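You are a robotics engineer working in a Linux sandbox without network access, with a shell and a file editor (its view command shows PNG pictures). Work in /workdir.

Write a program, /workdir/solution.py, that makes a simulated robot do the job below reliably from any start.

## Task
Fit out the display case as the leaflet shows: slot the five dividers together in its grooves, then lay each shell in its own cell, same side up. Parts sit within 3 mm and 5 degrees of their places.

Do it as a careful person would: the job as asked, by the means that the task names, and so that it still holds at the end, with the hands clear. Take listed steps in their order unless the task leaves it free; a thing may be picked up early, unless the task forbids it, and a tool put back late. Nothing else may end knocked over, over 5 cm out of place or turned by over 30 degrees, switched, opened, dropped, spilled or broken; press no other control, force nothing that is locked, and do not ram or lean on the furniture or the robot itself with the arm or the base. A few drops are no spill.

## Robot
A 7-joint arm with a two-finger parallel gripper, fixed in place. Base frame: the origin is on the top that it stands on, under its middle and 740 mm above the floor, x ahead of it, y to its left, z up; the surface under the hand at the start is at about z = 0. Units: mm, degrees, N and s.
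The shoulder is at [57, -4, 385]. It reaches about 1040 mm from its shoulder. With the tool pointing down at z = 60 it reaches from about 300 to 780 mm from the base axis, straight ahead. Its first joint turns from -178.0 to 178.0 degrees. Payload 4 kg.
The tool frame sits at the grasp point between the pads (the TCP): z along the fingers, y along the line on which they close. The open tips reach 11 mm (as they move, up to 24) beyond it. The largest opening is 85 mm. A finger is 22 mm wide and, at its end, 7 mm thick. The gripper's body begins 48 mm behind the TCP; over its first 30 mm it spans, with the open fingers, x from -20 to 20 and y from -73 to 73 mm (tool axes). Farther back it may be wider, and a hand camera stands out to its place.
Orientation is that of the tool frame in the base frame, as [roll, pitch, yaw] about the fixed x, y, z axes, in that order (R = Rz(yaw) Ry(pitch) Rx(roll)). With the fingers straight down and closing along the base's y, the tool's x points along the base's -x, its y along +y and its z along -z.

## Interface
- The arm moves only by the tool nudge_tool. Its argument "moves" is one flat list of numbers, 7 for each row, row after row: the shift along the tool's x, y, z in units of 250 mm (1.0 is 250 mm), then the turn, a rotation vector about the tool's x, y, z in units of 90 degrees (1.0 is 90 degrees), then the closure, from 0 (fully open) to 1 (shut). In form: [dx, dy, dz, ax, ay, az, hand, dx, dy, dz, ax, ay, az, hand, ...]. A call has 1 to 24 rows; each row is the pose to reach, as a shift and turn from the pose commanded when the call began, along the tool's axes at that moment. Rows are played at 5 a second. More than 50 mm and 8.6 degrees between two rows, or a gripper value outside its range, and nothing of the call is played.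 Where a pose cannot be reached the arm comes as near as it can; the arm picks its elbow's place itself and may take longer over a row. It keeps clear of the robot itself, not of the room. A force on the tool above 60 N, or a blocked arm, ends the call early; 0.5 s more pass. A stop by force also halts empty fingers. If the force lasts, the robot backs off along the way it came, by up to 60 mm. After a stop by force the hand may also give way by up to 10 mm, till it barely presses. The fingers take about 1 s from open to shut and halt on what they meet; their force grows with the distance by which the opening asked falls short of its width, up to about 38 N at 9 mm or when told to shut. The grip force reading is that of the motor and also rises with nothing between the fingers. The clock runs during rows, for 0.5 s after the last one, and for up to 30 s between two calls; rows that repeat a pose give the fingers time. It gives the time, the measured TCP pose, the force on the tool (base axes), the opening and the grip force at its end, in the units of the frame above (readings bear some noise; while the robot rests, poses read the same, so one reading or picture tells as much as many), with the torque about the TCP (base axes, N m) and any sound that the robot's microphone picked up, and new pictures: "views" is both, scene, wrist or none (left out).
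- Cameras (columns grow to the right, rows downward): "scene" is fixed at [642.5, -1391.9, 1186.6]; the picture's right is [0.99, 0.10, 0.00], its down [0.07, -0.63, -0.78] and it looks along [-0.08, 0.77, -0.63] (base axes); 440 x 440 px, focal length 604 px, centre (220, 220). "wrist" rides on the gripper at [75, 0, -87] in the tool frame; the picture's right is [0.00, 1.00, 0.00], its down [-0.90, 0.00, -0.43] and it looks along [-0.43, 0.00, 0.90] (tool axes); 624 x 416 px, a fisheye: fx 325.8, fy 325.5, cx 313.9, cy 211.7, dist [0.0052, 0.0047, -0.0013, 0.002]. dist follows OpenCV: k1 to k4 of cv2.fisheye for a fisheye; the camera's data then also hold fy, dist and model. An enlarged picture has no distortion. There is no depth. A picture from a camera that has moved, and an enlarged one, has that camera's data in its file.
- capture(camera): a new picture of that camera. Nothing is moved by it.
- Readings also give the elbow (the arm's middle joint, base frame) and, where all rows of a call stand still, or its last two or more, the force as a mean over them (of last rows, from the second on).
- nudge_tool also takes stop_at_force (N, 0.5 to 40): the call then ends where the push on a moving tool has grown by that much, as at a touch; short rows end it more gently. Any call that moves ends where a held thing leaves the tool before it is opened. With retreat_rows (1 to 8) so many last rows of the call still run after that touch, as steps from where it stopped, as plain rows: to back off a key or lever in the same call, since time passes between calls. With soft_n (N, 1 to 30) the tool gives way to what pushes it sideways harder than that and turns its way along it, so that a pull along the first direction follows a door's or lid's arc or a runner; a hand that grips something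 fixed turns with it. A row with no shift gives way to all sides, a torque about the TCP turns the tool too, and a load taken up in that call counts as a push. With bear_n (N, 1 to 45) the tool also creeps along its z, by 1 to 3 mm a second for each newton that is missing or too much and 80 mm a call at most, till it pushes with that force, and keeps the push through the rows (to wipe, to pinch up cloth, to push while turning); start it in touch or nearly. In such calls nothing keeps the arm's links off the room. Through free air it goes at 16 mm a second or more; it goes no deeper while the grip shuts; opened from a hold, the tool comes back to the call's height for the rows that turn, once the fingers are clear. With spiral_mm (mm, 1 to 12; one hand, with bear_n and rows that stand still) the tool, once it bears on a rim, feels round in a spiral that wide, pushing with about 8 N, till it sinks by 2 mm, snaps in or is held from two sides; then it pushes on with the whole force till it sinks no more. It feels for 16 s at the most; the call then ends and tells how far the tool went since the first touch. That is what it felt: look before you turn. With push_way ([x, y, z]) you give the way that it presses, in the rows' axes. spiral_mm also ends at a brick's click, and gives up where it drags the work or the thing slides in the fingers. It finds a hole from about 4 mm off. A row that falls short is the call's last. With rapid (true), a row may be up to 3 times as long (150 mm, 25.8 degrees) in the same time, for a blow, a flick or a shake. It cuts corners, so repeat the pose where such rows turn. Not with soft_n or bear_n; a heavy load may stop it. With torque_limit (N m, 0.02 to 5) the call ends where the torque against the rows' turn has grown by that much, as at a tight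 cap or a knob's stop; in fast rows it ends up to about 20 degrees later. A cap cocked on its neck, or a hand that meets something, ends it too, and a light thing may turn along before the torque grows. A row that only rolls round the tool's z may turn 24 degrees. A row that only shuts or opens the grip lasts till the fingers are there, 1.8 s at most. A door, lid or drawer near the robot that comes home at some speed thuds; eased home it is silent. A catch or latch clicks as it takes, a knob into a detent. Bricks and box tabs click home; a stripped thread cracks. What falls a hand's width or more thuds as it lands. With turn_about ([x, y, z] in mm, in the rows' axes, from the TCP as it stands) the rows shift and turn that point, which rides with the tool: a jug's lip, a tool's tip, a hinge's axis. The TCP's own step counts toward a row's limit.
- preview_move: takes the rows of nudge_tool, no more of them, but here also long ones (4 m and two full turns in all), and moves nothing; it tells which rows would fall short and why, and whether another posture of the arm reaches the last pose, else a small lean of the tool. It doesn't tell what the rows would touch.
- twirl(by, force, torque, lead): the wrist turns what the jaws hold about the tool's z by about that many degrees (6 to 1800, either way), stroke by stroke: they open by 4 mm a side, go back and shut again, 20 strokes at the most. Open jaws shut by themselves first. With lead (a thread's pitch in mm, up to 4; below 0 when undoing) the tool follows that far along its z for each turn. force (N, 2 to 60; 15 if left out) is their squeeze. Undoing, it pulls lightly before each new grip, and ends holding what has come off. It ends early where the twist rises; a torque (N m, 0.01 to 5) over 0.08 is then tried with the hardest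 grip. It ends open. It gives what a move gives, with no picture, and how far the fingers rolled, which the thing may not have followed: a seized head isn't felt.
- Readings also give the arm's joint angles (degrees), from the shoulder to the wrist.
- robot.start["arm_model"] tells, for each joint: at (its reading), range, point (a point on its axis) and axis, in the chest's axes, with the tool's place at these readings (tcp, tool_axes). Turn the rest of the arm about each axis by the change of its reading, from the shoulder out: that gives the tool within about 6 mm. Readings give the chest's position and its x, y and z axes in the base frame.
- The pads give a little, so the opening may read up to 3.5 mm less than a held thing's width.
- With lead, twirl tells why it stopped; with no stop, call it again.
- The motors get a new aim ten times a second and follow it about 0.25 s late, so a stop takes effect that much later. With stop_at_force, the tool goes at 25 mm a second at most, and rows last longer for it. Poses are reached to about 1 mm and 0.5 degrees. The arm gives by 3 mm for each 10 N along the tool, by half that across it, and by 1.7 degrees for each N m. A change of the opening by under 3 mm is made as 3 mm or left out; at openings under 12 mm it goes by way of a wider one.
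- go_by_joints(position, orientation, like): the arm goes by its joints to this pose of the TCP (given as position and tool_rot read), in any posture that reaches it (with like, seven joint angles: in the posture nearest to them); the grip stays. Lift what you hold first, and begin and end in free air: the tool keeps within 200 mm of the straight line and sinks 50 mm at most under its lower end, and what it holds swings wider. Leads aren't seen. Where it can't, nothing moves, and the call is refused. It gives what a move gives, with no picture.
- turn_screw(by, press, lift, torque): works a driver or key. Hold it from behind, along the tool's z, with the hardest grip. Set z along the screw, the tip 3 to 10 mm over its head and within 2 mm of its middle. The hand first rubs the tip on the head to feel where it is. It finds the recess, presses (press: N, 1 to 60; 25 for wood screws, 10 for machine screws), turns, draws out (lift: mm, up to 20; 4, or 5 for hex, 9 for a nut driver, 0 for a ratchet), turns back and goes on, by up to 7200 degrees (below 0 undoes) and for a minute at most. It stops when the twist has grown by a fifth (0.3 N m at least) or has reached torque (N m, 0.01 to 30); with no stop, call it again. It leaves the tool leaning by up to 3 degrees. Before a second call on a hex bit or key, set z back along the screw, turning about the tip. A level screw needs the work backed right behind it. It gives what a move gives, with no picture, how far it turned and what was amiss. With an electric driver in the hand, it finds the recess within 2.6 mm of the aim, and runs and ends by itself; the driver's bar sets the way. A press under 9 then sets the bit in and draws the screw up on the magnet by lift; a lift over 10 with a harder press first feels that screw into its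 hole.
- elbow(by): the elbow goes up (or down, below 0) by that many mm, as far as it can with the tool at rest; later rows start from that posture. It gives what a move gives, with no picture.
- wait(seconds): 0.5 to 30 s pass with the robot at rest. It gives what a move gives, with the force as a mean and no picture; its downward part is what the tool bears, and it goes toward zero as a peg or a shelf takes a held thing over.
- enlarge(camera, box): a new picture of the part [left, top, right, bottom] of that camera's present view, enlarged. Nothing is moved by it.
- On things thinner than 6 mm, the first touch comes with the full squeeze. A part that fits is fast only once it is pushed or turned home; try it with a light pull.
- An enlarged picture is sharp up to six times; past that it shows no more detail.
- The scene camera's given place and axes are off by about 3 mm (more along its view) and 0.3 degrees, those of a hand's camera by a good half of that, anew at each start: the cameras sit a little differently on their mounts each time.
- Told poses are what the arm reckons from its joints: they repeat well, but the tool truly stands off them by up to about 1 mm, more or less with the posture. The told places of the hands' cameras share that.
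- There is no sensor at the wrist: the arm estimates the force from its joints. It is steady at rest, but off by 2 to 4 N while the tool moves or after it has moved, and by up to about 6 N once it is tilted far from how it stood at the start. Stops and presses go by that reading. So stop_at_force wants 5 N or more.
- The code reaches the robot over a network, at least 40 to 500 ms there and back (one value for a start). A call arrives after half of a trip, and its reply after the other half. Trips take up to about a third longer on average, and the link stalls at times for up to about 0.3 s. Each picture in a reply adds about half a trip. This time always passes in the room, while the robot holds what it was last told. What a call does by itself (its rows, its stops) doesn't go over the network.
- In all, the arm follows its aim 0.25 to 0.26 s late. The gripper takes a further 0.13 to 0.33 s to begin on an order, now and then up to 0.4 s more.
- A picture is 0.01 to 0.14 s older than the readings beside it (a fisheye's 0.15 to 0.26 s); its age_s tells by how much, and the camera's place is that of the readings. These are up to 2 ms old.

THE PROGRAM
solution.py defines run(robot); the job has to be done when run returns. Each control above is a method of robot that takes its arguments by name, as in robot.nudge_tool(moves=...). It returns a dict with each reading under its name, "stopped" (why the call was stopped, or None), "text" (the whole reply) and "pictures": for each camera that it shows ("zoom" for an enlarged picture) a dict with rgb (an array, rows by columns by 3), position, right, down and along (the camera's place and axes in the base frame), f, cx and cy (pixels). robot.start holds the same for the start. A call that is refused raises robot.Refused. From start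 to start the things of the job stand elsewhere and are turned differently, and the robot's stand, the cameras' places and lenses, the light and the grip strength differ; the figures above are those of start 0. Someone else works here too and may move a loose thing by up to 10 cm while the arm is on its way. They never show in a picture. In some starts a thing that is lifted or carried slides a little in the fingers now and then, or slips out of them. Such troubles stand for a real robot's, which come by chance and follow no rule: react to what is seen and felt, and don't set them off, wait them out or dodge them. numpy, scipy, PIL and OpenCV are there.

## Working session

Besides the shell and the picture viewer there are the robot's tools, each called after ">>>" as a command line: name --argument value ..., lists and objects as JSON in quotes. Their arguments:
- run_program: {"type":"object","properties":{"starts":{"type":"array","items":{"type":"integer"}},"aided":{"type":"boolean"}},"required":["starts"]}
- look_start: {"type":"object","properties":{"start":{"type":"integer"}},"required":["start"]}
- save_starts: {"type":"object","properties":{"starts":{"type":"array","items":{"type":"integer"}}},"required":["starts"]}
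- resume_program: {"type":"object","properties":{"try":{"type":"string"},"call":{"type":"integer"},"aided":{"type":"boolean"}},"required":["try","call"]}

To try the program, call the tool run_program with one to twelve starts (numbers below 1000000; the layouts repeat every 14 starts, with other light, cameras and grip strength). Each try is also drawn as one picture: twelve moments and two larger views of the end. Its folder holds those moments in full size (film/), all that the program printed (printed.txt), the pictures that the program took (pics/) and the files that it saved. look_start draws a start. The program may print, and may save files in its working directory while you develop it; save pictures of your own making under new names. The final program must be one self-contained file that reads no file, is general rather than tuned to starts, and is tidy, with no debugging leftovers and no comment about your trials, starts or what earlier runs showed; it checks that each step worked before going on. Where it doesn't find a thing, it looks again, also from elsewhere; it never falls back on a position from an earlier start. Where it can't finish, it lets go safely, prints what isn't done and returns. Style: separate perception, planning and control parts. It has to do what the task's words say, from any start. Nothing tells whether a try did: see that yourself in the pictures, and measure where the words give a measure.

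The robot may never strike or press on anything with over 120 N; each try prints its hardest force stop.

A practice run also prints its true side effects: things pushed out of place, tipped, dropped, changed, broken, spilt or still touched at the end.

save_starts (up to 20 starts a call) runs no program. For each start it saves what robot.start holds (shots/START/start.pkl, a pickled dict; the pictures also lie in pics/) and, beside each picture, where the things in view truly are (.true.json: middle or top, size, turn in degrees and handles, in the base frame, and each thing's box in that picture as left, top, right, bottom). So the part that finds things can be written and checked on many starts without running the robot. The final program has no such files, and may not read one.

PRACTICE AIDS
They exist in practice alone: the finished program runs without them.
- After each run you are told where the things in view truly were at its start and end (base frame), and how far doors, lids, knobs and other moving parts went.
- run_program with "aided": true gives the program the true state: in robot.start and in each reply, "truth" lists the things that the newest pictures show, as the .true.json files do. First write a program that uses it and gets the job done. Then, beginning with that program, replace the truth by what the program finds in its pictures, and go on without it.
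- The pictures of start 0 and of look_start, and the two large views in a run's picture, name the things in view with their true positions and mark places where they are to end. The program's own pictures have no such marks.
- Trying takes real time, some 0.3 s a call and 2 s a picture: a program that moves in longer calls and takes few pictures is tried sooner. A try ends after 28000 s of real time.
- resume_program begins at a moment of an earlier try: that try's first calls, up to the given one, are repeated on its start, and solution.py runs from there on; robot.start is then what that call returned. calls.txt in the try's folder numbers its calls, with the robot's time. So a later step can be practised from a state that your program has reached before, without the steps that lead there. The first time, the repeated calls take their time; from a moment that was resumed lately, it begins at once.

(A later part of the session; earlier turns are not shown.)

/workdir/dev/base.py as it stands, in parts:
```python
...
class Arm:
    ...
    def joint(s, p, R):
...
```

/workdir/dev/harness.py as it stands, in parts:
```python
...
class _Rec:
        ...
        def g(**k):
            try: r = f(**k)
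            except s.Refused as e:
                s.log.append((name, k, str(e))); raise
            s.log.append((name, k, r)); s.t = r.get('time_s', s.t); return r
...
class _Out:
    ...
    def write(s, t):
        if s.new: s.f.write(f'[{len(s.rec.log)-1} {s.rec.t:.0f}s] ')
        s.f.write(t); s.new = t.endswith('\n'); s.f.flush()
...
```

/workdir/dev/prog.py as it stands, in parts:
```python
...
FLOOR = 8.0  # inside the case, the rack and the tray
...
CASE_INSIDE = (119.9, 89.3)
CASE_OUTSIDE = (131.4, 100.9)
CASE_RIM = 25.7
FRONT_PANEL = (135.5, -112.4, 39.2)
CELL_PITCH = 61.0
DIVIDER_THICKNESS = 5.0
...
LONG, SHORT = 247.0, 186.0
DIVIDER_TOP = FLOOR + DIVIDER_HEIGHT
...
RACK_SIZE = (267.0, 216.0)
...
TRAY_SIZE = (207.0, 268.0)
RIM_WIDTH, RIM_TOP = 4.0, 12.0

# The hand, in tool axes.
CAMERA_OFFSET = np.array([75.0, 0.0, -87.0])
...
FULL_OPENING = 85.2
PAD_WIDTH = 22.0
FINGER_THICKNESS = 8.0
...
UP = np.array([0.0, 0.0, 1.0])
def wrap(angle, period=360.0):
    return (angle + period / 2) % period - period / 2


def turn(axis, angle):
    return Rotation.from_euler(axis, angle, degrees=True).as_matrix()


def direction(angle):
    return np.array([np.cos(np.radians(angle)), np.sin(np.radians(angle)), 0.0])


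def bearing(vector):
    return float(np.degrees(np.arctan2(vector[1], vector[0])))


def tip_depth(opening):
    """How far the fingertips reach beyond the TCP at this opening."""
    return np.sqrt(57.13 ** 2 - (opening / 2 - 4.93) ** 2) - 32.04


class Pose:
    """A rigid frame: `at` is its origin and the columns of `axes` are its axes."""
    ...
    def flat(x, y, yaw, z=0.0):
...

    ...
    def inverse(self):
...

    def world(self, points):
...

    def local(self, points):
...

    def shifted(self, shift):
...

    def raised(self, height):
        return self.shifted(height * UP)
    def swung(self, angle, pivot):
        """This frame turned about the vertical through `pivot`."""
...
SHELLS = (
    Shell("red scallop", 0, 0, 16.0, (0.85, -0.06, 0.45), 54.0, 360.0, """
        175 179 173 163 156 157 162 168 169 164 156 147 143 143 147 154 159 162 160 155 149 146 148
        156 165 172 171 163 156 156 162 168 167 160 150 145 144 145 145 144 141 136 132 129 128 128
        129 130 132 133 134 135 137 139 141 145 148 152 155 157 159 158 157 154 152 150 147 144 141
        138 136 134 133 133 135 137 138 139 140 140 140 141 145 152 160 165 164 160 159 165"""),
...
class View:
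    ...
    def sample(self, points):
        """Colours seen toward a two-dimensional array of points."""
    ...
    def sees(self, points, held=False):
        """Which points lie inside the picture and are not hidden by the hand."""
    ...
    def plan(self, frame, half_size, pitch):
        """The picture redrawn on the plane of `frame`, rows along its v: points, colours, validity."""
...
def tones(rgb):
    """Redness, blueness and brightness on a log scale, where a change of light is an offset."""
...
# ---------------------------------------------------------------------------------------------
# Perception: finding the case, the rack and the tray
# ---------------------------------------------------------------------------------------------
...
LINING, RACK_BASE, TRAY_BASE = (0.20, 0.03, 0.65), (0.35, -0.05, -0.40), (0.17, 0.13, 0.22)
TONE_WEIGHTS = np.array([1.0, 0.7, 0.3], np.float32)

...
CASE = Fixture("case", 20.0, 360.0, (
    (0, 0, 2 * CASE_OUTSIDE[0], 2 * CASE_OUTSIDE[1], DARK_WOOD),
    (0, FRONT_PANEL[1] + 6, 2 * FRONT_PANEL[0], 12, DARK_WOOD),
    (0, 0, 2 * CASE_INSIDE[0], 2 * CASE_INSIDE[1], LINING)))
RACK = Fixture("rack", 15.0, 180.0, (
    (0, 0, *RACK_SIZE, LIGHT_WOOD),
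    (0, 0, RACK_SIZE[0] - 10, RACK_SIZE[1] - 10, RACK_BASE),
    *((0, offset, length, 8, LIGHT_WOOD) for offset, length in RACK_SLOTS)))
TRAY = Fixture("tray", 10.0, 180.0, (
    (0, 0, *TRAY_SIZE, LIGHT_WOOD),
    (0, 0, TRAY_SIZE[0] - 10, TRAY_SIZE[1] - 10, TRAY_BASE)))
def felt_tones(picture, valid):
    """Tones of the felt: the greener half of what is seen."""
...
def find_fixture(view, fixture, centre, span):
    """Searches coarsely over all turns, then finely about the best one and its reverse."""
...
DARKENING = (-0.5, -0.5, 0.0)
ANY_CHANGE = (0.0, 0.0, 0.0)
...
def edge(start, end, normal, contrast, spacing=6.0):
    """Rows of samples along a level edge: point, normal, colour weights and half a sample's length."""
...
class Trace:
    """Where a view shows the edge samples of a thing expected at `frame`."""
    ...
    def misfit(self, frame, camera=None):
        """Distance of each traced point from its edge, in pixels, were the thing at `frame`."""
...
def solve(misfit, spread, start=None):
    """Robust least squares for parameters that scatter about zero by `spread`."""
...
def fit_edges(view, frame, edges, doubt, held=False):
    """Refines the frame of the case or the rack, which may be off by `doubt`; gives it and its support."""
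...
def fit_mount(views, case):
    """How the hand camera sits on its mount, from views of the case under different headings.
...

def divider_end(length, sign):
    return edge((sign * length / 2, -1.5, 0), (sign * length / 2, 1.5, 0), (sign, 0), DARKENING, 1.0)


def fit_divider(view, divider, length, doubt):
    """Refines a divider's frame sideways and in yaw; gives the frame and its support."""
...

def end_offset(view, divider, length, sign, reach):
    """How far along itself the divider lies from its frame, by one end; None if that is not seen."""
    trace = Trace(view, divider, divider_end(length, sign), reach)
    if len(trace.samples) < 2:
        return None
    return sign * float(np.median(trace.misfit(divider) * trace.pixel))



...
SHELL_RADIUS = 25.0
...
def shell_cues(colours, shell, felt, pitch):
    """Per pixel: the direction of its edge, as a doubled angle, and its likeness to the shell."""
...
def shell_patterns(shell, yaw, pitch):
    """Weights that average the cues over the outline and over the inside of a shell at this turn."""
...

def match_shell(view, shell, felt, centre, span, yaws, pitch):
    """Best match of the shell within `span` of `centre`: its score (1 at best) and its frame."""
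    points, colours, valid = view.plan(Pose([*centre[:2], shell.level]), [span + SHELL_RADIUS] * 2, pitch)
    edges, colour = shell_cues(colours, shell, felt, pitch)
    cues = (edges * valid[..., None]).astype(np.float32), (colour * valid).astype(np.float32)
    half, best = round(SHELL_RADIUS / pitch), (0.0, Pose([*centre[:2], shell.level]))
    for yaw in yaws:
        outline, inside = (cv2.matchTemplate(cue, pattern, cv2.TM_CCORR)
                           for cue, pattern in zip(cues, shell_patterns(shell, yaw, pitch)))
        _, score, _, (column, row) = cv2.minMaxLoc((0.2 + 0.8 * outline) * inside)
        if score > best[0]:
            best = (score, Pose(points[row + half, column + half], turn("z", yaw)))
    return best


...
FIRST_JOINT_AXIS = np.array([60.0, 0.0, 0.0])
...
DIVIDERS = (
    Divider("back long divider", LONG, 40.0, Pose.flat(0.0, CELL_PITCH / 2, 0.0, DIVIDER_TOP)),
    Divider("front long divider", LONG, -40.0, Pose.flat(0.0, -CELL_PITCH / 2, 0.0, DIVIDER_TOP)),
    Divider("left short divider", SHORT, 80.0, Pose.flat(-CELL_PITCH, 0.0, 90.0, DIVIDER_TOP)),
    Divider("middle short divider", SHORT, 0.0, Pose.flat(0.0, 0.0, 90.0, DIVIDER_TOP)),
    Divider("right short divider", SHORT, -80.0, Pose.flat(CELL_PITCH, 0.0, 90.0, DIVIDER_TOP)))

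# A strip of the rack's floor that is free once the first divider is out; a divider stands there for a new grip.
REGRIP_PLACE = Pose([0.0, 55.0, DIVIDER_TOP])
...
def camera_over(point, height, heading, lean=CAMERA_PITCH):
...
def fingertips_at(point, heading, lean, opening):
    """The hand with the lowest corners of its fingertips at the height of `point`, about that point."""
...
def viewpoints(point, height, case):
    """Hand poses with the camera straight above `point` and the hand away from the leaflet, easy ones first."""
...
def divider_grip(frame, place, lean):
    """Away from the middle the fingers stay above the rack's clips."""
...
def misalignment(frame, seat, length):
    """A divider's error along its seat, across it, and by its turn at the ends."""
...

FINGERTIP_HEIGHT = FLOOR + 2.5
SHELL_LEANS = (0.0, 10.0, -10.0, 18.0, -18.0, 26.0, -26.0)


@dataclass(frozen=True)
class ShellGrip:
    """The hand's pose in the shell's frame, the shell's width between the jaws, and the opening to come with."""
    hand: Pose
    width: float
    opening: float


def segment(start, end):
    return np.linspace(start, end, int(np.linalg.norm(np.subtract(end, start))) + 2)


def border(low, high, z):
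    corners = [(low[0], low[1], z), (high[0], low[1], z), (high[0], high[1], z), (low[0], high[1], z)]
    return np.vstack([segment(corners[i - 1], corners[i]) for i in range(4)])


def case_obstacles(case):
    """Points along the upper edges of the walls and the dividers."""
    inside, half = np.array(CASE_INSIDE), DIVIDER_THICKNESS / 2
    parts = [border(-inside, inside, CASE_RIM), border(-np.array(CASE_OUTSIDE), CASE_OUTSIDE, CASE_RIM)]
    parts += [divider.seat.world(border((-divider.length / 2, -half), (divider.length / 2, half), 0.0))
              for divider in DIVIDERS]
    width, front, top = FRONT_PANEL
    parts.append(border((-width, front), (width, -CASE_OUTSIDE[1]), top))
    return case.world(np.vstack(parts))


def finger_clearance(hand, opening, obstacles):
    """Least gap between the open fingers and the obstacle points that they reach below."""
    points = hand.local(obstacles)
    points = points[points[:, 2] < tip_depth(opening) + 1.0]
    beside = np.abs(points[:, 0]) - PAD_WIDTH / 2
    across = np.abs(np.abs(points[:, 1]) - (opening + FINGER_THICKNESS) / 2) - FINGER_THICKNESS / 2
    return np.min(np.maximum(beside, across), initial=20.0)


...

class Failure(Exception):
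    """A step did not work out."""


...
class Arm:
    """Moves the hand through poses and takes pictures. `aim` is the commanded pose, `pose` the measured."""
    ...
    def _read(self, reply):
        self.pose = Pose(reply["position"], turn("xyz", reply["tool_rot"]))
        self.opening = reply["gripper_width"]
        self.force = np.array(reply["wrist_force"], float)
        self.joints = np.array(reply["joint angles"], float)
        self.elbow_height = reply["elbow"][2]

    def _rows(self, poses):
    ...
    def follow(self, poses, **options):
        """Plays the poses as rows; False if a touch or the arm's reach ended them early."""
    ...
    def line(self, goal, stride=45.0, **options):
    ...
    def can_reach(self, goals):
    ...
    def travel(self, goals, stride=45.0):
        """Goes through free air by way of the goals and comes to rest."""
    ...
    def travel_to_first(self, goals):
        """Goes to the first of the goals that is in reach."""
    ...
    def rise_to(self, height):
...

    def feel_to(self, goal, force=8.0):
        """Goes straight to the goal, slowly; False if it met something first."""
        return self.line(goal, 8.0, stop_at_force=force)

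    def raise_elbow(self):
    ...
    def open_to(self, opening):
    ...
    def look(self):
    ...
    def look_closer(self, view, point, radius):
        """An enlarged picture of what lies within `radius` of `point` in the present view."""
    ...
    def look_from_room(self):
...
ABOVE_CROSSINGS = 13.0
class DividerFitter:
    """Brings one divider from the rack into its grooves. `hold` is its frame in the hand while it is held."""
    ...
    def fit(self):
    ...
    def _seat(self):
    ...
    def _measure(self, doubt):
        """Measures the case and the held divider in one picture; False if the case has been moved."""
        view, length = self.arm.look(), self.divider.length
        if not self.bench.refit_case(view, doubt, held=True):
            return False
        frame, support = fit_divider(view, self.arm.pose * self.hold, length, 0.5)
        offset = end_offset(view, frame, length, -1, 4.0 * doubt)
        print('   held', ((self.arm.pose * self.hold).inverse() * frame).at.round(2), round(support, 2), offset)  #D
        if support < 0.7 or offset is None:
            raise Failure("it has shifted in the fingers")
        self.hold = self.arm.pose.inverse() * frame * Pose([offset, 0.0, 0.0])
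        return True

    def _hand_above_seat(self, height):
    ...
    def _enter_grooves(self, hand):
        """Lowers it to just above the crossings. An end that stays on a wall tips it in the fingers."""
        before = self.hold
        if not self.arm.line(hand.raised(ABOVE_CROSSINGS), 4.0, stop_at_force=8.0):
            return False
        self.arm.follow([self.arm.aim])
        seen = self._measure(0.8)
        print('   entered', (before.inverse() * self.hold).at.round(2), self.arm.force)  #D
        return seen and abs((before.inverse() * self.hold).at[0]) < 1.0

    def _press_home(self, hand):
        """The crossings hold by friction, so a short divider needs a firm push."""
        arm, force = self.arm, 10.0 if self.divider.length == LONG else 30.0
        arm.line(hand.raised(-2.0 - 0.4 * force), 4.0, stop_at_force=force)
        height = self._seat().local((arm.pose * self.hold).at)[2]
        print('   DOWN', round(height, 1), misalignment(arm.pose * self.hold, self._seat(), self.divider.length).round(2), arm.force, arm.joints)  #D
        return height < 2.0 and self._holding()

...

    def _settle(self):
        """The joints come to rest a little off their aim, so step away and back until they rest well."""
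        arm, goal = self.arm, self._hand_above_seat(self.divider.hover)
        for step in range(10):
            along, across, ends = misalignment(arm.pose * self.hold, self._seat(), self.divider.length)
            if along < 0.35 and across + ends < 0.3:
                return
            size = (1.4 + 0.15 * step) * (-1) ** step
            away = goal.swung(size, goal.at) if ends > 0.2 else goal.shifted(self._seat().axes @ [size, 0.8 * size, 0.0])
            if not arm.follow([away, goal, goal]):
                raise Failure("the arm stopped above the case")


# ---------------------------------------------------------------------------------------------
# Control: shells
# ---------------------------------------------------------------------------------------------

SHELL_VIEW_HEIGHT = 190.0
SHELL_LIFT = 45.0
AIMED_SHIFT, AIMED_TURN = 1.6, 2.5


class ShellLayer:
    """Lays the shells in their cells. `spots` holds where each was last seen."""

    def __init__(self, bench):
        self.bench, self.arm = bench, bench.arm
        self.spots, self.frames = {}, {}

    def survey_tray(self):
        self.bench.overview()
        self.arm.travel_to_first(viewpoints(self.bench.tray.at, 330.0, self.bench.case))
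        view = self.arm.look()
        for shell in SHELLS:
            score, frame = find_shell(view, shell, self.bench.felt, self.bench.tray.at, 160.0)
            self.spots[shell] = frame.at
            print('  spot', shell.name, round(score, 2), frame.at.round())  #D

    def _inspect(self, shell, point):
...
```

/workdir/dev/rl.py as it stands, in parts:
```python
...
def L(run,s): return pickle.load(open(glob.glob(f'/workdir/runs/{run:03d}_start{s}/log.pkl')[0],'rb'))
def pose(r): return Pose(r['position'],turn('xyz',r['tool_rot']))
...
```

```bash
cd /workdir/src; cp -r /workdir/src /workdir/dev/src_018
python3 - <<'E'
import re
def sub(f,a,b):
    s=open(f).read(); assert s.count(a)==1,(f,a,s.count(a)); open(f,'w').write(s.replace(a,b))
sub('10_head.py','''RIM_WIDTH, RIM_TOP = 4.0, 12.0
''','''RIM_WIDTH, RIM_TOP = 4.0, 12.0
LEAFLET_LEAN = 28.0
''')
sub('22_coarse.py','''TONE_WEIGHTS =''','''PAPER = (0.20, 0.05, 0.90)
TONE_WEIGHTS =''')
sub('22_coarse.py','# Perception: finding the case, the rack and the tray','# Perception: finding the case, the rack, the tray and the leaflet')
open('22_coarse.py','a').write('''

def find_leaflet(view, case, felt):
    """The leaflet's frame: on its foot edge, with y pointing into it. Unseen, it counts as close behind the case."""
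    points, colours, valid = view.plan(case * Pose([0.0, 250.0, 0.0]), (400.0, 140.0), 2.0)
    paper = valid & np.all(np.abs(tones(colours) - felt - PAPER) < (0.17, 0.17, 0.45), axis=-1)
    paper = cv2.morphologyEx(paper.astype(np.uint8), cv2.MORPH_OPEN, np.ones((3, 3)))
    count, labels, stats, _ = cv2.connectedComponentsWithStats(paper)
    foot = Pose([0.0, 145.0, 0.0])
    if count > 1:
        sheet = case.local(points[labels == 1 + stats[1:, cv2.CC_STAT_AREA].argmax()])[:, :2].astype(np.float32)
        corners = cv2.approxPolyDP(cv2.convexHull(sheet), 6.0, True)[:, 0]
        sides = np.roll(corners, -1, axis=0) - corners
        front = sides[:, 0].argmax()
        if sides[front, 0] > 250.0:
            foot = Pose.flat(*corners[front], bearing(sides[front]))
    return case * foot * Pose(np.zeros(3), turn("x", -LEAFLET_LEAN))
''')
s=open('26_divider.py').read()
s=s.replace('''def divider_end(length, sign):
    return edge((sign * length / 2, -1.5, 0), (sign * length / 2, 1.5, 0), (sign, 0), DARKENING, 1.0)


''','')
s=s[:s.index('def end_offset')]+'''def end_offset(view, divider, length, reach):
    """How far along itself the divider lies from its frame, by its -x end; None if that is not seen.

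    The end is where the picture brightens on the divider's line but not beside it.
    """
    offsets = np.arange(-reach, reach, 0.25)
    x, y = np.meshgrid(offsets - length / 2, [-1.0, 0.0, 1.0, -4.5, 4.5])
    points = divider.world(np.dstack([x, y, np.zeros_like(x)]))
    rise = gaussian_filter1d(view.sample(points)[..., :2].mean(-1), 3.0, axis=1, order=1)
    on_line, beside = rise[:3].mean(0), rise[3:].mean(0)
    strength = np.minimum(on_line, on_line - beside) * view.sees(points[1])
    if strength.max() < 2.0:
        return None
    rough = offsets[strength.argmax()]
    frame = divider * Pose([rough, 0.0, 0.0])
    trace = Trace(view, frame, edge((-length / 2, -1.5, 0), (-length / 2, 1.5, 0), (-1, 0), DARKENING, 1.0), 1.0)
    if len(trace.samples) < 2:
        return None
    return rough - float(np.median(trace.misfit(frame) * trace.pixel))
'''
open('26_divider.py','w').write('\n'+s)
s=open('28_shell.py').read()
s=s[:s.index('def match_shell')]+'''def match_shell(view, shell, felt, centre, span, yaw_step, pitch):
    """Places within `span` of `centre`, how well the shell matches at each (1 at best), and at what turn."""
    points, colours, valid = view.plan(Pose([*centre[:2], shell.level]), [span + SHELL_RADIUS] * 2, pitch)
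    edges, colour = shell_cues(colours, shell, felt, pitch)
    cues = (edges * valid[..., None]).astype(np.float32), (colour * valid).astype(np.float32)
    yaws, scores = np.arange(0.0, shell.period, yaw_step), []
    for yaw in yaws:
        outline, inside = (cv2.matchTemplate(cue, pattern, cv2.TM_CCORR)
                           for cue, pattern in zip(cues, shell_patterns(shell, yaw, pitch)))
        scores.append((0.2 + 0.8 * outline) * inside)
    half = round(SHELL_RADIUS / pitch)
    return points[half:-half, half:-half], np.max(scores, axis=0), yaws[np.argmax(scores, axis=0)]


def best_match(points, scores, yaws):
    best = np.unravel_index(scores.argmax(), scores.shape)
    return float(scores[best]), Pose(points[best], turn("z", yaws[best]))


def find_shells(view, felt, centre, span, leaflet, avoid):
    """Score and rough frame of every shell: the clearest first, none on another, on the leaflet or at `avoid`."""
    matches = {shell: match_shell(view, shell, felt, centre, span, 9.0, 1.0) for shell in SHELLS}
    places = matches[SHELLS[0]][0]
    free, taken, found = leaflet.local(places)[..., 1] < 0.0, list(avoid), {}
    while matches:
        for spot in taken:
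            free &= np.linalg.norm((places - spot)[..., :2], axis=-1) > 17.0
        bests = {shell: best_match(points, scores * free, yaws) for shell, (points, scores, yaws) in matches.items()}
        shell = max(bests, key=lambda each: bests[each][0])
        found[shell], taken = bests[shell], [bests[shell][1].at]
        del matches[shell]
    return found


def fit_shell(view, shell, felt, centre):
    """The shell's frame from an enlarged picture; None if it doesn't lie there as in the leaflet."""
    score, frame = best_match(*match_shell(view, shell, felt, centre, 9.0, 3.0, 0.4))
    points, normals = shell.outline
    samples = np.hstack([points, normals, np.tile([*ANY_CHANGE, 0.3], (len(points), 1))])
    values = np.zeros(3)
    for reach in (1.2, 0.8, 0.8):
        trace = Trace(view, frame * Pose.flat(*values), samples, reach)
        values = solve(lambda v: trace.misfit(frame * Pose.flat(*v)), [1.0, 1.0, 15.0], values)
    frame = frame * Pose.flat(*values)
    print('   fit', shell.name, frame.at[:2].round(1), round(frame.yaw, 1), round(score, 2), round(trace.support(frame, 2.0), 2))  #D
    return frame if score > 0.25 and trace.support(frame, 2.0) > 0.7 else None
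'''
open('28_shell.py','w').write(s)

# planning
s=open('40_plan.py').read()
s=s[:s.index('FINGERTIP_HEIGHT =')]+'''FINGERTIP_HEIGHT = FLOOR + 2.5
SHELL_LEANS = (0.0, 10.0, 18.0, 26.0)

# Balls that enclose the hand and the wrist, in tool axes: x, y, z and radius.
HAND_BALLS = np.array([[*CAMERA_OFFSET, 40.0], [0.0, 50.0, -60.0, 30.0], [0.0, -50.0, -60.0, 30.0],
                       [0.0, 0.0, -150.0, 55.0], [0.0, 0.0, -300.0, 70.0]])


@dataclass(frozen=True)
class ShellGrip:
    """The hand's pose in the shell's frame, and the shell's width between the jaws."""
    hand: Pose
    width: float


def segment(start, end):
    return np.linspace(start, end, int(np.linalg.norm(np.subtract(end, start))) + 2)


def border(low, high, z):
    corners = [(low[0], low[1], z), (high[0], low[1], z), (high[0], high[1], z), (low[0], high[1], z)]
    return np.vstack([segment(corners[i - 1], corners[i]) for i in range(4)])


def fixture_obstacles(case, rack, tray):
    """Points along the upper edges of the case's walls and dividers and of the two rims."""
    inside, outside, half = np.array(CASE_INSIDE), np.array(CASE_OUTSIDE), DIVIDER_THICKNESS / 2
    width, front, top = FRONT_PANEL
    parts = [border(-inside, inside, CASE_RIM), border(-outside, outside, CASE_RIM),
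             border((-width, front), (width, -outside[1]), top)]
    parts += [divider.seat.world(border((-divider.length / 2, -half), (divider.length / 2, half), 0.0))
              for divider in DIVIDERS]
    rims = [frame.world(border(-np.array(size) / 2, np.array(size) / 2, RIM_TOP))
            for frame, size in ((rack, RACK_SIZE), (tray, TRAY_SIZE))]
    return np.vstack([case.world(np.vstack(parts)), *rims])


def finger_clearance(hand, opening, obstacles):
    """Least gap between the open fingers and the obstacle points that they reach below."""
    points = hand.local(obstacles)
    points = points[points[:, 2] < tip_depth(opening) + 1.0]
    beside = np.abs(points[:, 0]) - PAD_WIDTH / 2
    across = np.abs(np.abs(points[:, 1]) - (opening + FINGER_THICKNESS) / 2) - FINGER_THICKNESS / 2
    return np.min(np.maximum(beside, across), initial=20.0)


def room_to_open(hand, width, obstacles):
    """An opening that shares the room about a shell between both sides of the fingers; None if there is too little."""
    for gap in (8.0, 5.0, 3.5, 2.5, 1.5):
        if finger_clearance(hand, width + 2 * gap, obstacles) > 0.5 * gap:
            return width + 2 * gap
    return None


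def shell_grip(shell, angle, heading, lean):
    """A grip that closes along `angle` in the shell's frame; `heading` is square to that."""
    points = shell.outline[0]
    closing, along = direction(angle), direction(angle + 90.0)
    extent = points @ closing
    middle = closing * (extent.max() + extent.min()) / 2 + along * np.mean(points @ along)
    width = np.ptp(extent)
    return ShellGrip(fingertips_at(middle + (FINGERTIP_HEIGHT - shell.level) * UP, heading, lean, width), width)


def last_joint(hand):
    """Roughly the angle of the wrist's last joint."""
    return wrap(180.0 - bearing(hand.at - FIRST_JOINT_AXIS) + hand.heading)


def clear_of_leaflet(hand, leaflet):
    return np.all(leaflet.local(hand.world(HAND_BALLS[:, :3]))[:, 1] + HAND_BALLS[:, 3] < 0.0)


def shell_grips(shell, frame, goal, leaflet, obstacles):
    """Grips whose fingers fit both where the shell lies and where it is to go, the steadiest first."""
    for twist in sorted(np.arange(-84.0, 91.0, 6.0), key=abs):
        angle = shell.grip + twist
        for lean in SHELL_LEANS:
            grips = [shell_grip(shell, angle, angle + side, signed) for side in (-90.0, 90.0) for signed in {lean, -lean}]
            for grip in sorted(grips, key=lambda g: max(abs(last_joint(end * g.hand)) for end in (frame, goal))):
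                if all(clear_of_leaflet(end * grip.hand, leaflet) and room_to_open(end * grip.hand, grip.width, obstacles)
                       for end in (frame, goal)):
                    yield grip
'''
s=s.replace('''# A strip of the rack's floor''','''CROSSINGS = tuple(np.array([u * CELL_PITCH, v * CELL_PITCH / 2, DIVIDER_TOP])
                  for u, v in ((-1, 1), (-1, -1), (0, -1), (0, 1), (1, 1), (1, -1)))

# A strip of the rack's floor''')
open('40_plan.py','w').write(s)

# arm
s=open('50_arm.py').read()
s=s.replace('''        self.elbow_height = reply["elbow"][2]
''','')
s=s.replace('''    def feel_to(self, goal, force=8.0):
        """Goes straight to the goal, slowly; False if it met something first."""
        return self.line(goal, 8.0, stop_at_force=force)
''','''    def feel_to(self, goal, force=8.0, stride=8.0):
        """Goes straight to the goal, slowly; False if it met something first."""
        start, way = self.aim.at, goal.at - self.aim.at
        if self.line(goal, stride, stop_at_force=force):
            return True
        on_line = start + way * ((self.pose.at - start) @ way) / max(way @ way, 1e-6)
        if np.linalg.norm(on_line - self.pose.at) < 3.0:
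            self.aim = Pose(on_line, goal.axes)
        return False

    def unfold_to(self, goal):
        """Goes to a goal high in free air by the joints, into a posture with the elbow up."""
        like = [bearing(goal.at - FIRST_JOINT_AXIS), 25.0, 0.0, 95.0, 0.0, 60.0, float(last_joint(goal))]
        orientation = Rotation.from_matrix(goal.axes).as_euler("xyz", degrees=True)
        try:
            self._read(self.robot.go_by_joints(position=goal.at.tolist(), orientation=orientation.tolist(), like=like))
        except self.robot.Refused as refusal:
            raise Failure("the arm can't get back above the case") from refusal
        self.aim = goal if np.linalg.norm(self.pose.at - goal.at) < 2.0 else self.pose
''')
s=s.replace('''

class Failure''','''

class Failure''')
open('50_arm.py','w').write('\n'+s)
E
cat > 60_bench.py <<'E'


# ---------------------------------------------------------------------------------------------
# Control: keeping track of the case, the rack and the tray
# ---------------------------------------------------------------------------------------------

CLEAR_HEIGHT = 100.0
HUB_HEIGHT = 150.0
PARKING_HEIGHT = 320.0
OVERVIEW_HEIGHT = 470.0


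class Bench:
    """Knows where the big things stand, and looks for them again when a picture disagrees."""

    def __init__(self, arm):
        self.arm = arm
        self.case = self.rack = self.tray = self.leaflet = self.felt = None

    def survey(self):
        self.arm.rise_to(360.0)
        self.arm.open_to(FULL_OPENING)
        for _ in range(4):
            try:
                self._find_case_anywhere()
                self.overview(may_reverse=True)
                return self._calibrate()
            except Failure as failure:
                print(f"survey: {failure}")
                self.arm.rise_to(360.0)
        raise Failure("the case can't be made out")

    def _find_case_anywhere(self):
        """Looks with the scene camera, then with the hand camera all round the arm's front."""
        score, case = find_fixture(self.arm.look_from_room(), CASE, [300.0, 0.0], 650.0)
        for azimuth in (0.0, 45.0, 90.0, -45.0, -90.0):
            if score > 0.5:
                break
            middle = FIRST_JOINT_AXIS + 450.0 * direction(azimuth)
            self.arm.travel([camera_over(middle, OVERVIEW_HEIGHT + 50.0, azimuth + 180.0, 10.0)])
            score, case = find_fixture(self.arm.look(), CASE, middle, 350.0)
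        if score <= 0.5:
            raise Failure("the case is nowhere to be seen")
        self.case = case

    def overview(self, may_reverse=False):
        """Finds everything anew from high above the case."""
        arm = self.arm
        arm.rise_to(CLEAR_HEIGHT)
        set_back = -40.0 if arm.opening > 70.0 else -100.0
        hand = camera_over(self.case.world([0.0, set_back, 0.0]), OVERVIEW_HEIGHT, self.case.yaw - 90.0)
        if not arm.can_reach([hand]):
            self.park()
        arm.travel([hand])
        view = arm.look()
        score, case = find_fixture(view, CASE, self.case.at, 160.0)
        case, support = fit_edges(view, case if may_reverse else self._facing_as_case(case), case_edges, 4.0)
        if support < 0.5:
            print('overview failed', score, support)  #D
            raise Failure("the case is not where it was")
        self.case = case
        _, colours, valid = view.plan(case, (300.0, 300.0), 6.0)
        self.felt = felt_tones(tones(colours), valid)
        self.rack, self.tray = (self._facing_as_case(find_fixture(view, fixture, case.world([u, 0.0, 0.0]), 200.0)[1])
                                for fixture, u in ((RACK, -330.0), (TRAY, 330.0)))
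        self.leaflet = find_leaflet(view, case, self.felt)
        print('overview', round(score, 2), round(support, 2), *[(*p.at[:2].round().tolist(), round(p.yaw, 1)) for p in (self.case, self.rack, self.tray, case.inverse() * self.leaflet)])  #D

    def _facing_as_case(self, frame):
        return Pose.flat(*frame.at[:2], self.case.yaw + wrap(frame.yaw - self.case.yaw, 180.0))

    def _calibrate(self):
        """Finds the hand camera's mount from four views of the case."""
        views = []
        for heading, lean, height in ((90.0, 0.0, 170.0), (180.0, 0.0, 150.0), (-90.0, 0.0, 170.0), (-45.0, 25.0, 130.0)):
            self.arm.travel([Pose.hand(self.case.at + height * UP, self.case.yaw + heading, lean)])
            views.append(self.arm.look())
        mount, case, support = fit_mount(views, self.case)
        if support < 0.75:
            raise Failure("the views of the case disagree")
        self.arm.mount, self.case = mount, case

    def refit_case(self, view, doubt, held=False):
        """Brings the case's frame up to date; False if the case is not about where it was."""
        case, support = fit_edges(view, self.case, case_edges, doubt, held)
        print('   case', (self.case.inverse() * case).at[:2].round(2), round(wrap(case.yaw - self.case.yaw), 2), round(support, 2))  #D
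        if support > 0.55:
            self.case = case
        return support > 0.55

    def refit_rack(self, view):
        """The same for the rack, whose rim is often partly hidden."""
        rack, support = fit_edges(view, self.rack, rack_edges, 4.0)
        print('   rack', (self.rack.inverse() * rack).at[:2].round(2), round(wrap(rack.yaw - self.rack.yaw), 2), round(support, 2))  #D
        if support > 0.5:
            self.rack = rack
        return support > 0.3

    def go_to_hub(self, heading):
        """Brings the hand upright above the case, with the elbow up."""
        self.arm.rise_to(CLEAR_HEIGHT)
        hub = Pose.hand(self.case.at + HUB_HEIGHT * UP, heading)
        if not self.arm.can_reach([hub]):
            self.park()
        self.arm.travel([hub])
        self.arm.raise_elbow()

    def park(self):
        """Brings the hand high above the case and the arm into its plainest posture."""
        self.arm.rise_to(PARKING_HEIGHT)
        self.arm.unfold_to(Pose.hand(self.case.world([0.0, -40.0, PARKING_HEIGHT]), self.case.yaw - 90.0))
        print('   parked', self.arm.joints)  #D
E
cat > 80_shells.py <<'E'


# ---------------------------------------------------------------------------------------------
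# Control: shells
# ---------------------------------------------------------------------------------------------

SEARCH_HEIGHT, SEARCH_SPAN = 330.0, 160.0
INSPECTION_HEIGHT = 190.0
SHELL_LIFT, SHELL_CLEARANCE, NUDGE_LIFT = 45.0, 26.0, 4.0
SQUEEZE = 9.0

# Errors (shift, turn) that pass right after a shell is laid, and in a later check.
AIMED, PASSABLE = (1.5, 2.2), (2.2, 3.5)


class ShellLayer:
    """Lays the shells in their cells. `frames` holds where each was last seen or let go."""

    def __init__(self, bench):
        self.bench, self.arm = bench, bench.arm
        self.frames = {}
        self.carried = 0

    def lay_all(self):
        """Goes over all shells until a round finds each in its place; gives those that are not."""
        self.bench.overview()
        for tolerance in (AIMED, PASSABLE, PASSABLE, PASSABLE):
            before = self.carried
            astray = [shell for shell in SHELLS if not self._lay(shell, tolerance)]
            if self.carried == before:
                break
        return astray

    def _lay(self, shell, tolerance):
        """Looks at the shell and moves it until it lies in its place."""
        let_go = None
        for tries_left in range(5, -1, -1):
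            try:
                frame, goal = self._locate(shell), self._goal(shell)
                shift, twist = np.linalg.norm(frame.at - goal.at), abs(wrap(frame.yaw - goal.yaw))
                if shift < 30: print('SHELL', shell.name, (goal.inverse() * frame).at[:2].round(1), round(wrap(frame.yaw - goal.yaw), 1))  #D
                limit = tolerance if tries_left > 1 else PASSABLE
                if shift < limit[0] and twist < limit[1]:
                    return True
                if tries_left == 0 or self._cell_is_taken(shell):
                    return False
                if let_go and shift < 6.0 and twist < 20.0:
                    let_go = self._nudge(shell, frame, ShellGrip(frame.inverse() * let_go.hand, let_go.width))
                else:
                    let_go = self._carry(shell, frame, self._choose_grip(shell, frame, goal))
            except Failure as failure:
                print(f"{shell.name}: {failure}")
                let_go = None
                self._recover()
        return False

    def _recover(self):
        try:
            self.bench.go_to_hub(self.bench.case.yaw - 90.0)
            self.arm.open_to(FULL_OPENING)
            self.bench.overview()
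        except Failure as failure:
            print(f"looking again: {failure}")

    def _goal(self, shell):
        return self.bench.case * shell.cell

    def _cell_is_taken(self, shell):
        return any(np.abs(self._goal(shell).local(frame.at)).max() < CELL_PITCH / 2
                   for other, frame in self.frames.items() if other is not shell)

    def _obstacles(self, shell):
        bench = self.bench
        others = [frame.world(other.outline[0]) for other, frame in self.frames.items() if other is not shell]
        return np.vstack([fixture_obstacles(bench.case, bench.rack, bench.tray), *others])

    def _look_down_at(self, point, height):
        arm = self.arm
        arm.rise_to(CLEAR_HEIGHT - 25.0)
        arm.travel_to_first(viewpoints(point, height, self.bench.case))
        return arm.look()

    def _inspect(self, shell, point):
        """The shell's exact frame if it lies at `point`, else None. In the case, the same view gives the case's frame."""
        bench = self.bench
        view = self._look_down_at(point, INSPECTION_HEIGHT)
        if np.all(np.abs(bench.case.local(point)[:2]) < CASE_INSIDE) and not bench.refit_case(view, 1.5):
            raise Failure("the case is not where it was")
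        frame = fit_shell(self.arm.look_closer(view, point, 36.0), shell, bench.felt, point)
        if frame is not None:
            yaw = bench.case.yaw + wrap(frame.yaw - bench.case.yaw, shell.period)
            frame = self.frames[shell] = Pose.flat(*frame.at[:2], yaw, shell.level)
        return frame

    def _locate(self, shell):
        """Looks where the shell was, then round there, then over the tray, the case and the table before them."""
        bench, last = self.bench, self.frames.pop(shell, None)
        frame = last and self._inspect(shell, last.at)
        places = [bench.tray.at, bench.case.at] + [bench.case.world([u, -200.0, 0.0]) for u in (250.0, 50.0)]
        rejected = []
        for centre in ([last.at] if last else []) + places:
            if frame is not None:
                break
            view = self._look_down_at(centre, SEARCH_HEIGHT)
            found = find_shells(view, bench.felt, centre, SEARCH_SPAN, bench.leaflet, rejected)
            print('  search', centre.round(), *[f'{s.name.split()[1]} {v[0]:.2f}' for s, v in found.items()])  #D
            score, rough = found.pop(shell)
            self.frames.update({other: seen for other, (clear, seen) in found.items()
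                                if clear > (0.45 if other in self.frames else 0.3)})
            if score > 0.2:
                frame = self._inspect(shell, rough.at)
                rejected.append(rough.at)
        if frame is None:
            raise Failure("it is nowhere to be seen")
        return frame

    def _choose_grip(self, shell, frame, goal):
        self.arm.raise_elbow()
        for grip in islice(shell_grips(shell, frame, goal, self.bench.leaflet, self._obstacles(shell)), 30):
            pick, place = frame * grip.hand, goal * grip.hand
            if self.arm.can_reach([pick.raised(SHELL_LIFT), pick, pick.raised(SHELL_LIFT), place.raised(SHELL_LIFT), place]):
                print('   grip', shell.name, round(grip.hand.heading), round(np.degrees(np.arcsin(grip.hand.axes[2, 0]))), round(grip.width, 1))  #D
                return grip
        raise Failure("no grip is in reach")

    def _carry(self, shell, frame, grip):
        """Brings the shell into its cell; gives the grip as it stood in the room on letting go."""
        arm, bench = self.arm, self.bench
        self._pick(shell, frame, grip)
        try:
            arm.travel([arm.aim.raised(SHELL_LIFT)], 12.0)
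            for _ in range(3):
                arm.travel([(self._goal(shell) * grip.hand).raised(SHELL_LIFT)])
                if bench.refit_case(arm.look(), 1.5):
                    hand = self._goal(shell) * grip.hand
                    arm.travel([hand.raised(SHELL_CLEARANCE)])
                    return self._set_down(shell, hand, grip)
                bench.overview()
            raise Failure("the case keeps moving")
        except Failure:
            self._put_back(shell, frame, grip)
            raise

    def _nudge(self, shell, frame, grip):
        """Takes the shell just as it was let go, so that it doesn't turn in the jaws, and moves it by its error."""
        self._pick(shell, frame, grip)
        hand = self._goal(shell) * grip.hand
        self.arm.travel([self.arm.aim.raised(NUDGE_LIFT), hand.raised(NUDGE_LIFT)], 4.0)
        return self._set_down(shell, hand, grip)

    def _holding(self, grip):
        return self.arm.opening > grip.width - SQUEEZE + 2.5

    def _pick(self, shell, frame, grip):
        arm, hand = self.arm, frame * grip.hand
        arm.open_to(room_to_open(hand, grip.width, self._obstacles(shell)) or grip.width + 3.0)
        arm.travel([hand.raised(SHELL_LIFT), hand.raised(SHELL_CLEARANCE)])
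        if not arm.feel_to(hand) and arm.pose.at[2] > hand.at[2] + 3.0:
            del self.frames[shell]
            raise Failure("the fingers met something on their way down")
        arm.open_to(grip.width - SQUEEZE)
        self.carried += 1
        print('   gripped', round(arm.opening - grip.width, 1), arm.force, (arm.pose.at - hand.at).round(1), arm.joints)  #D
        if not self._holding(grip):
            raise Failure("the fingers missed it")

    def _set_down(self, shell, hand, grip):
        arm = self.arm
        arm.feel_to(hand.raised(-0.5), 6.0)
        print('   placed', round(arm.opening - grip.width, 1), arm.force, (arm.pose.at - hand.at).round(1), arm.joints)  #D
        if not self._holding(grip):
            raise Failure("it has slipped out of the fingers")
        if arm.pose.at[2] > hand.at[2] + 10.0:
            raise Failure("it met something on its way down")
        let_go = ShellGrip(Pose([*arm.pose.at[:2], hand.at[2]], hand.axes), grip.width)
        self.frames[shell] = hand * grip.hand.inverse()
        arm.open_to(min(room_to_open(hand, grip.width, self._obstacles(shell)) or 0.0, grip.width + 7.0) or grip.width + 3.0)
        arm.travel([hand.raised(SHELL_LIFT)], 12.0)
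        return let_go

    def _put_back(self, shell, frame, grip):
        """After a mishap, returns a held shell to where it lay; one that has fallen is sought below the hand."""
        arm, hand = self.arm, frame * grip.hand
        if self._holding(grip):
            arm.rise_to(hand.at[2] + SHELL_LIFT)
            arm.travel([hand.raised(SHELL_LIFT), hand.raised(SHELL_CLEARANCE)])
            self._set_down(shell, hand, grip)
        else:
            self.frames[shell] = Pose([*arm.pose.at[:2], shell.level])
E
python3 - <<'E'
def sub(f,a,b):
    s=open(f).read(); assert s.count(a)==1,(f,a,s.count(a)); open(f,'w').write(s.replace(a,b))
f='70_dividers.py'
sub(f,'''        offset = end_offset(view, frame, length, -1, 4.0 * doubt)
''','''        offset = end_offset(view, frame, length, 20.0)
''')
sub(f,'''        if support < 0.7 or offset is None:
            raise Failure("it has shifted in the fingers")
        self.hold = self.arm.pose.inverse() * frame * Pose([offset, 0.0, 0.0])
''','''        if support < 0.7 or (offset is None and doubt < 1.0):
            raise Failure("it has shifted in the fingers")
        self.hold = self.arm.pose.inverse() * frame * Pose([offset or 0.0, 0.0, 0.0])
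''')
sub(f,'''        if not self.arm.line(hand.raised(ABOVE_CROSSINGS), 4.0, stop_at_force=8.0):
''','''        if not self.arm.feel_to(hand.raised(ABOVE_CROSSINGS), 8.0, 4.0):
''')
sub(f,'''        """The crossings hold by friction, so a short divider needs a firm push."""
        arm, force = self.arm, 10.0 if self.divider.length == LONG else 30.0
        arm.line(hand.raised(-2.0 - 0.4 * force), 4.0, stop_at_force=force)
''','''        """The crossings hold by friction: a short divider needs a firm push, and once caught it must not be lifted."""
        arm = self.arm
        force, allowed = (10.0, 2.0) if self.divider.length == LONG else (20.0, ABOVE_CROSSINGS - 4.0)
        arm.feel_to(hand.raised(-2.0 - 0.3 * force), force, 4.0)
''')
sub(f,'''return height < 2.0 and self._holding()''','''return height < allowed and self._holding()''')
s=open(f).read()
s=s[:s.index('    def _settle')]+'''    def _settle(self):
        """The joints come to rest a little off their aim, so step away and back until they rest well."""
        arm, seat = self.arm, self._seat()
        wanted = goal = self._hand_above_seat(self.divider.hover)
        for step in range(10):
            along, across, ends = misalignment(arm.pose * self.hold, seat, self.divider.length)
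            if along < 0.35 and across + ends < 0.3:
                return
            if step > 0:
                goal = goal.shifted(0.3 * (wanted.at - arm.pose.at) * [1, 1, 0])
            if step > 0 and ends > 0.2:
                goal = goal.swung(0.3 * wrap(wanted.heading - arm.pose.heading), goal.at)
            size = (1.4 + 0.15 * step) * (-1) ** step
            away = goal.swung(size, goal.at) if ends > 0.2 else goal.shifted(seat.axes @ [size, 0.8 * size, 0.0])
            if not arm.follow([away, goal, goal]):
                raise Failure("the arm stopped above the case")


def press_crossings(bench):
    """Presses on every crossing with shut fingertips; False if one stays proud."""
    arm, flush = bench.arm, True
    bench.go_to_hub(bench.case.yaw - 90.0)
    if not bench.refit_case(arm.look(), 2.0):
        bench.overview()
    arm.open_to(0.0)
    for crossing in CROSSINGS:
        hand = fingertips_at(bench.case.world(crossing), bench.case.yaw - 90.0, 0.0, 0.0)
        arm.travel([hand.raised(ABOVE_CROSSINGS + 2.0)])
        for force in (15.0, 40.0):
            arm.feel_to(hand.raised(-2.0 - 0.3 * force), force, 3.0)
            print('   pressed', (arm.pose.at - hand.at).round(1), arm.force)  #D
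            if arm.pose.at[2] < hand.at[2] + 1.5:
                break
        else:
            flush = False
        arm.travel([hand.raised(ABOVE_CROSSINGS + 2.0)])
    return flush
'''
open(f,'w').write(s)
E
cat > 90_run.py <<'E'


# ---------------------------------------------------------------------------------------------
# The job
# ---------------------------------------------------------------------------------------------

def fit_out(bench, undone):
    """Does the job, striking each finished part from the list `undone`."""
    bench.survey()
    for divider in DIVIDERS:
        if not DividerFitter(bench, divider).fit():
            return
        undone.remove(divider.name)
    if not press_crossings(bench):
        undone.append("pressing the dividers flush")
    bench.arm.rise_to(CLEAR_HEIGHT)
    bench.arm.open_to(FULL_OPENING)
    astray = ShellLayer(bench).lay_all()
    for shell in set(SHELLS) - set(astray):
        undone.remove(shell.name)


def run(robot):
    bench = Bench(Arm(robot))
    undone = [part.name for part in DIVIDERS + SHELLS]
    try:
        fit_out(bench, undone)
    except (Failure, robot.Refused) as failure:
        print(f"giving up: {failure}")
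    bench.arm.rise_to(PARKING_HEIGHT)
    print("not done: " + ", ".join(undone) if undone else "done")
E
cd ../dev; python3 build.py harness; python3 -m pyflakes prog.py 2>/dev/null; cat > t_end.py <<'E'
from rl import *
import re
for s,idx in ((203,(30,39,92,105,116,149,182,195,229,241,316,329)),):
    log=L(18,s); M=[0.04,1.49,1.78,0.05,-0.07,-0.1]
    for i in idx:
        v=view(log,i,M); n=LONG if i<170 else SHORT; ch=(-35,15) if n==LONG else (-5,12)
        hold=divider_grip(Pose([0,0,0]),*ch).inverse()
        f,sup=fit_divider(v,v.hand*hold,n,.5); print(i,round(sup,2),end_offset(v,f,n,20))
    v=view(log,6); _,case=find_fixture(v,CASE,v.camera.at,160)
    pts,c,val=v.plan(case,(300,300),6); felt=felt_tones(tones(c),val); lf=case.inverse()*find_leaflet(v,case,felt); print(lf.at,lf.axes.round(2))
E
python3 t_end.py
```

```text
30 0.94 2.674947877767295
39 0.97 2.411734617256002
92 0.97 1.9487830326377775
105 0.97 2.2808892291955942
116 0.97 2.3534299052095378
149 0.97 1.993561025608244
182 1.0 0.5157916383055579
195 1.0 0.6423985952670108
229 1.0 2.1091897550274723
241 1.0 2.155714683713981
316 1.0 -1.1646553461183515
329 1.0 -0.9953403537896861
[-162.  174.    0.] [[ 1.    0.02  0.01]
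 [-0.03  0.88  0.47]
 [ 0.   -0.47  0.88]]
```

>>> run_program --starts '[301,302]'

```text
start 301: the program ran to its end; ended at 2493 s after 1455 calls; force stops 0; side effects: none; picture: runs/019_start301/film.png
truly, at the start (base frame, mm): display case middle [386.0, 284.0, 20.0], turned 0.0 degrees; long divider middle [80.0, 263.0, 19.0], turned 3.0 degrees; long divider middle [76.0, 343.0, 19.0], turned 3.0 degrees; short divider middle [82.0, 223.0, 19.0], turned 3.0 degrees; short divider middle [78.0, 303.0, 19.0], turned 3.0 degrees; short divider middle [74.0, 383.0, 19.0], turned 3.0 degrees; scallop shell middle [660.0, 325.0, 16.0], turned 74.0 degrees; cockle shell middle [724.0, 202.0, 19.0], turned 89.0 degrees; mussel shell middle [596.0, 388.0, 16.0], turned 98.0 degrees; clam shell middle [660.0, 264.0, 16.0], turned 113.0 degrees; whelk shell middle [724.0, 387.0, 18.0], turned 72.0 degrees; snail shell middle [596.0, 202.0, 19.0], turned 65.0 degrees; turret shell middle [724.0, 264.0, 16.0], turned 100.0 degrees; periwinkle shell middle [660.0, 388.0, 18.0], turned 85.0 degrees; urchin shell middle [596.0, 264.0, 18.0], turned 76.0 degrees; tiger cowrie shell middle [724.0, 326.0, 18.0], turned 111.0 degrees
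truly, at the end (base frame, mm): display case middle [386.0, 285.0, 20.0], turned 0.0 degrees; long divider middle [386.0, 270.0, 19.0], turned 0.0 degrees; long divider middle [386.0, 330.0, 19.0], turned 0.0 degrees; short divider middle [447.0, 300.0, 19.0], turned 90.0 degrees; short divider middle [386.0, 300.0, 20.0], turned 90.0 degrees; short divider middle [325.0, 300.0, 19.0], turned 90.0 degrees; scallop shell middle [295.0, 361.0, 16.0], turned 56.0 degrees; cockle shell middle [356.0, 361.0, 19.0], turned 60.0 degrees; mussel shell middle [416.0, 361.0, 16.0], turned 61.0 degrees; clam shell middle [478.0, 362.0, 16.0], turned 60.0 degrees; whelk shell middle [294.0, 300.0, 18.0], turned 59.0 degrees; snail shell middle [356.0, 301.0, 19.0], turned 61.0 degrees; turret shell middle [416.0, 300.0, 16.0], turned 60.0 degrees; periwinkle shell middle [478.0, 301.0, 18.0], turned 62.0 degrees; urchin shell middle [295.0, 239.0, 18.0], turned 62.0 degrees; tiger cowrie shell middle [724.0, 326.0, 18.0], turned 111.0 degrees
[1454 2489s] SHELL teal turban [0.6 0.9] 0.2
[1455 2493s] not done: tiger cowrie

start 302: the program ran to its end; ended at 880 s after 639 calls; force stops 0; side effects: none; picture: runs/019_start302/film.png
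truly, at the start (base frame, mm): display case middle [480.0, -86.0, 20.0], turned -45.0 degrees; long divider middle [219.0, 115.0, 19.0], turned -28.0 degrees; long divider middle [257.0, 186.0, 19.0], turned -28.0 degrees; short divider middle [200.0, 80.0, 19.0], turned -28.0 degrees; short divider middle [238.0, 151.0, 19.0], turned -28.0 degrees; short divider middle [276.0, 221.0, 19.0], turned -28.0 degrees; scallop shell middle [697.0, -236.0, 16.0], turned 29.0 degrees; cockle shell middle [655.0, -369.0, 19.0], turned 44.0 degrees; mussel shell middle [696.0, -147.0, 16.0], turned 53.0 degrees; clam shell middle [654.0, -280.0, 16.0], turned 68.0 degrees; whelk shell middle [786.0, -238.0, 18.0], turned 27.0 degrees; snail shell middle [564.0, -279.0, 19.0], turned 20.0 degrees; turret shell middle [699.0, -325.0, 16.0], turned 55.0 degrees; periwinkle shell middle [741.0, -193.0, 18.0], turned 40.0 degrees; urchin shell middle [608.0, -235.0, 18.0], turned 31.0 degrees; tiger cowrie shell middle [743.0, -282.0, 18.0], turned 66.0 degrees
truly, at the end (base frame, mm): display case middle [479.0, -87.0, 20.0], turned -45.0 degrees; long divider middle [468.0, -97.0, 19.0], turned -45.0 degrees; long divider middle [511.0, -55.0, 19.0], turned -45.0 degrees; short divider middle [533.0, -119.0, 19.0], turned 45.0 degrees; short divider middle [490.0, -76.0, 19.0], turned 45.0 degrees; short divider middle [446.0, -33.0, 19.0], turned 45.0 degrees; scallop shell middle [468.0, 31.0, 16.0], turned 13.0 degrees; cockle shell middle [512.0, -12.0, 19.0], turned 15.0 degrees; mussel shell middle [555.0, -55.0, 16.0], turned 15.0 degrees; clam shell middle [597.0, -98.0, 16.0], turned 15.0 degrees; whelk shell middle [425.0, -13.0, 18.0], turned 14.0 degrees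; snail shell middle [468.0, -56.0, 19.0], turned 14.0 degrees; turret shell middle [512.0, -98.0, 16.0], turned 15.0 degrees; periwinkle shell middle [556.0, -141.0, 18.0], turned 18.0 degrees; urchin shell middle [383.0, -55.0, 18.0], turned 16.0 degrees; tiger cowrie shell middle [425.0, -99.0, 18.0], turned 16.0 degrees
[638 876s] SHELL teal turban [ 1.1 -0.4] 0.7
[639 880s] done
```

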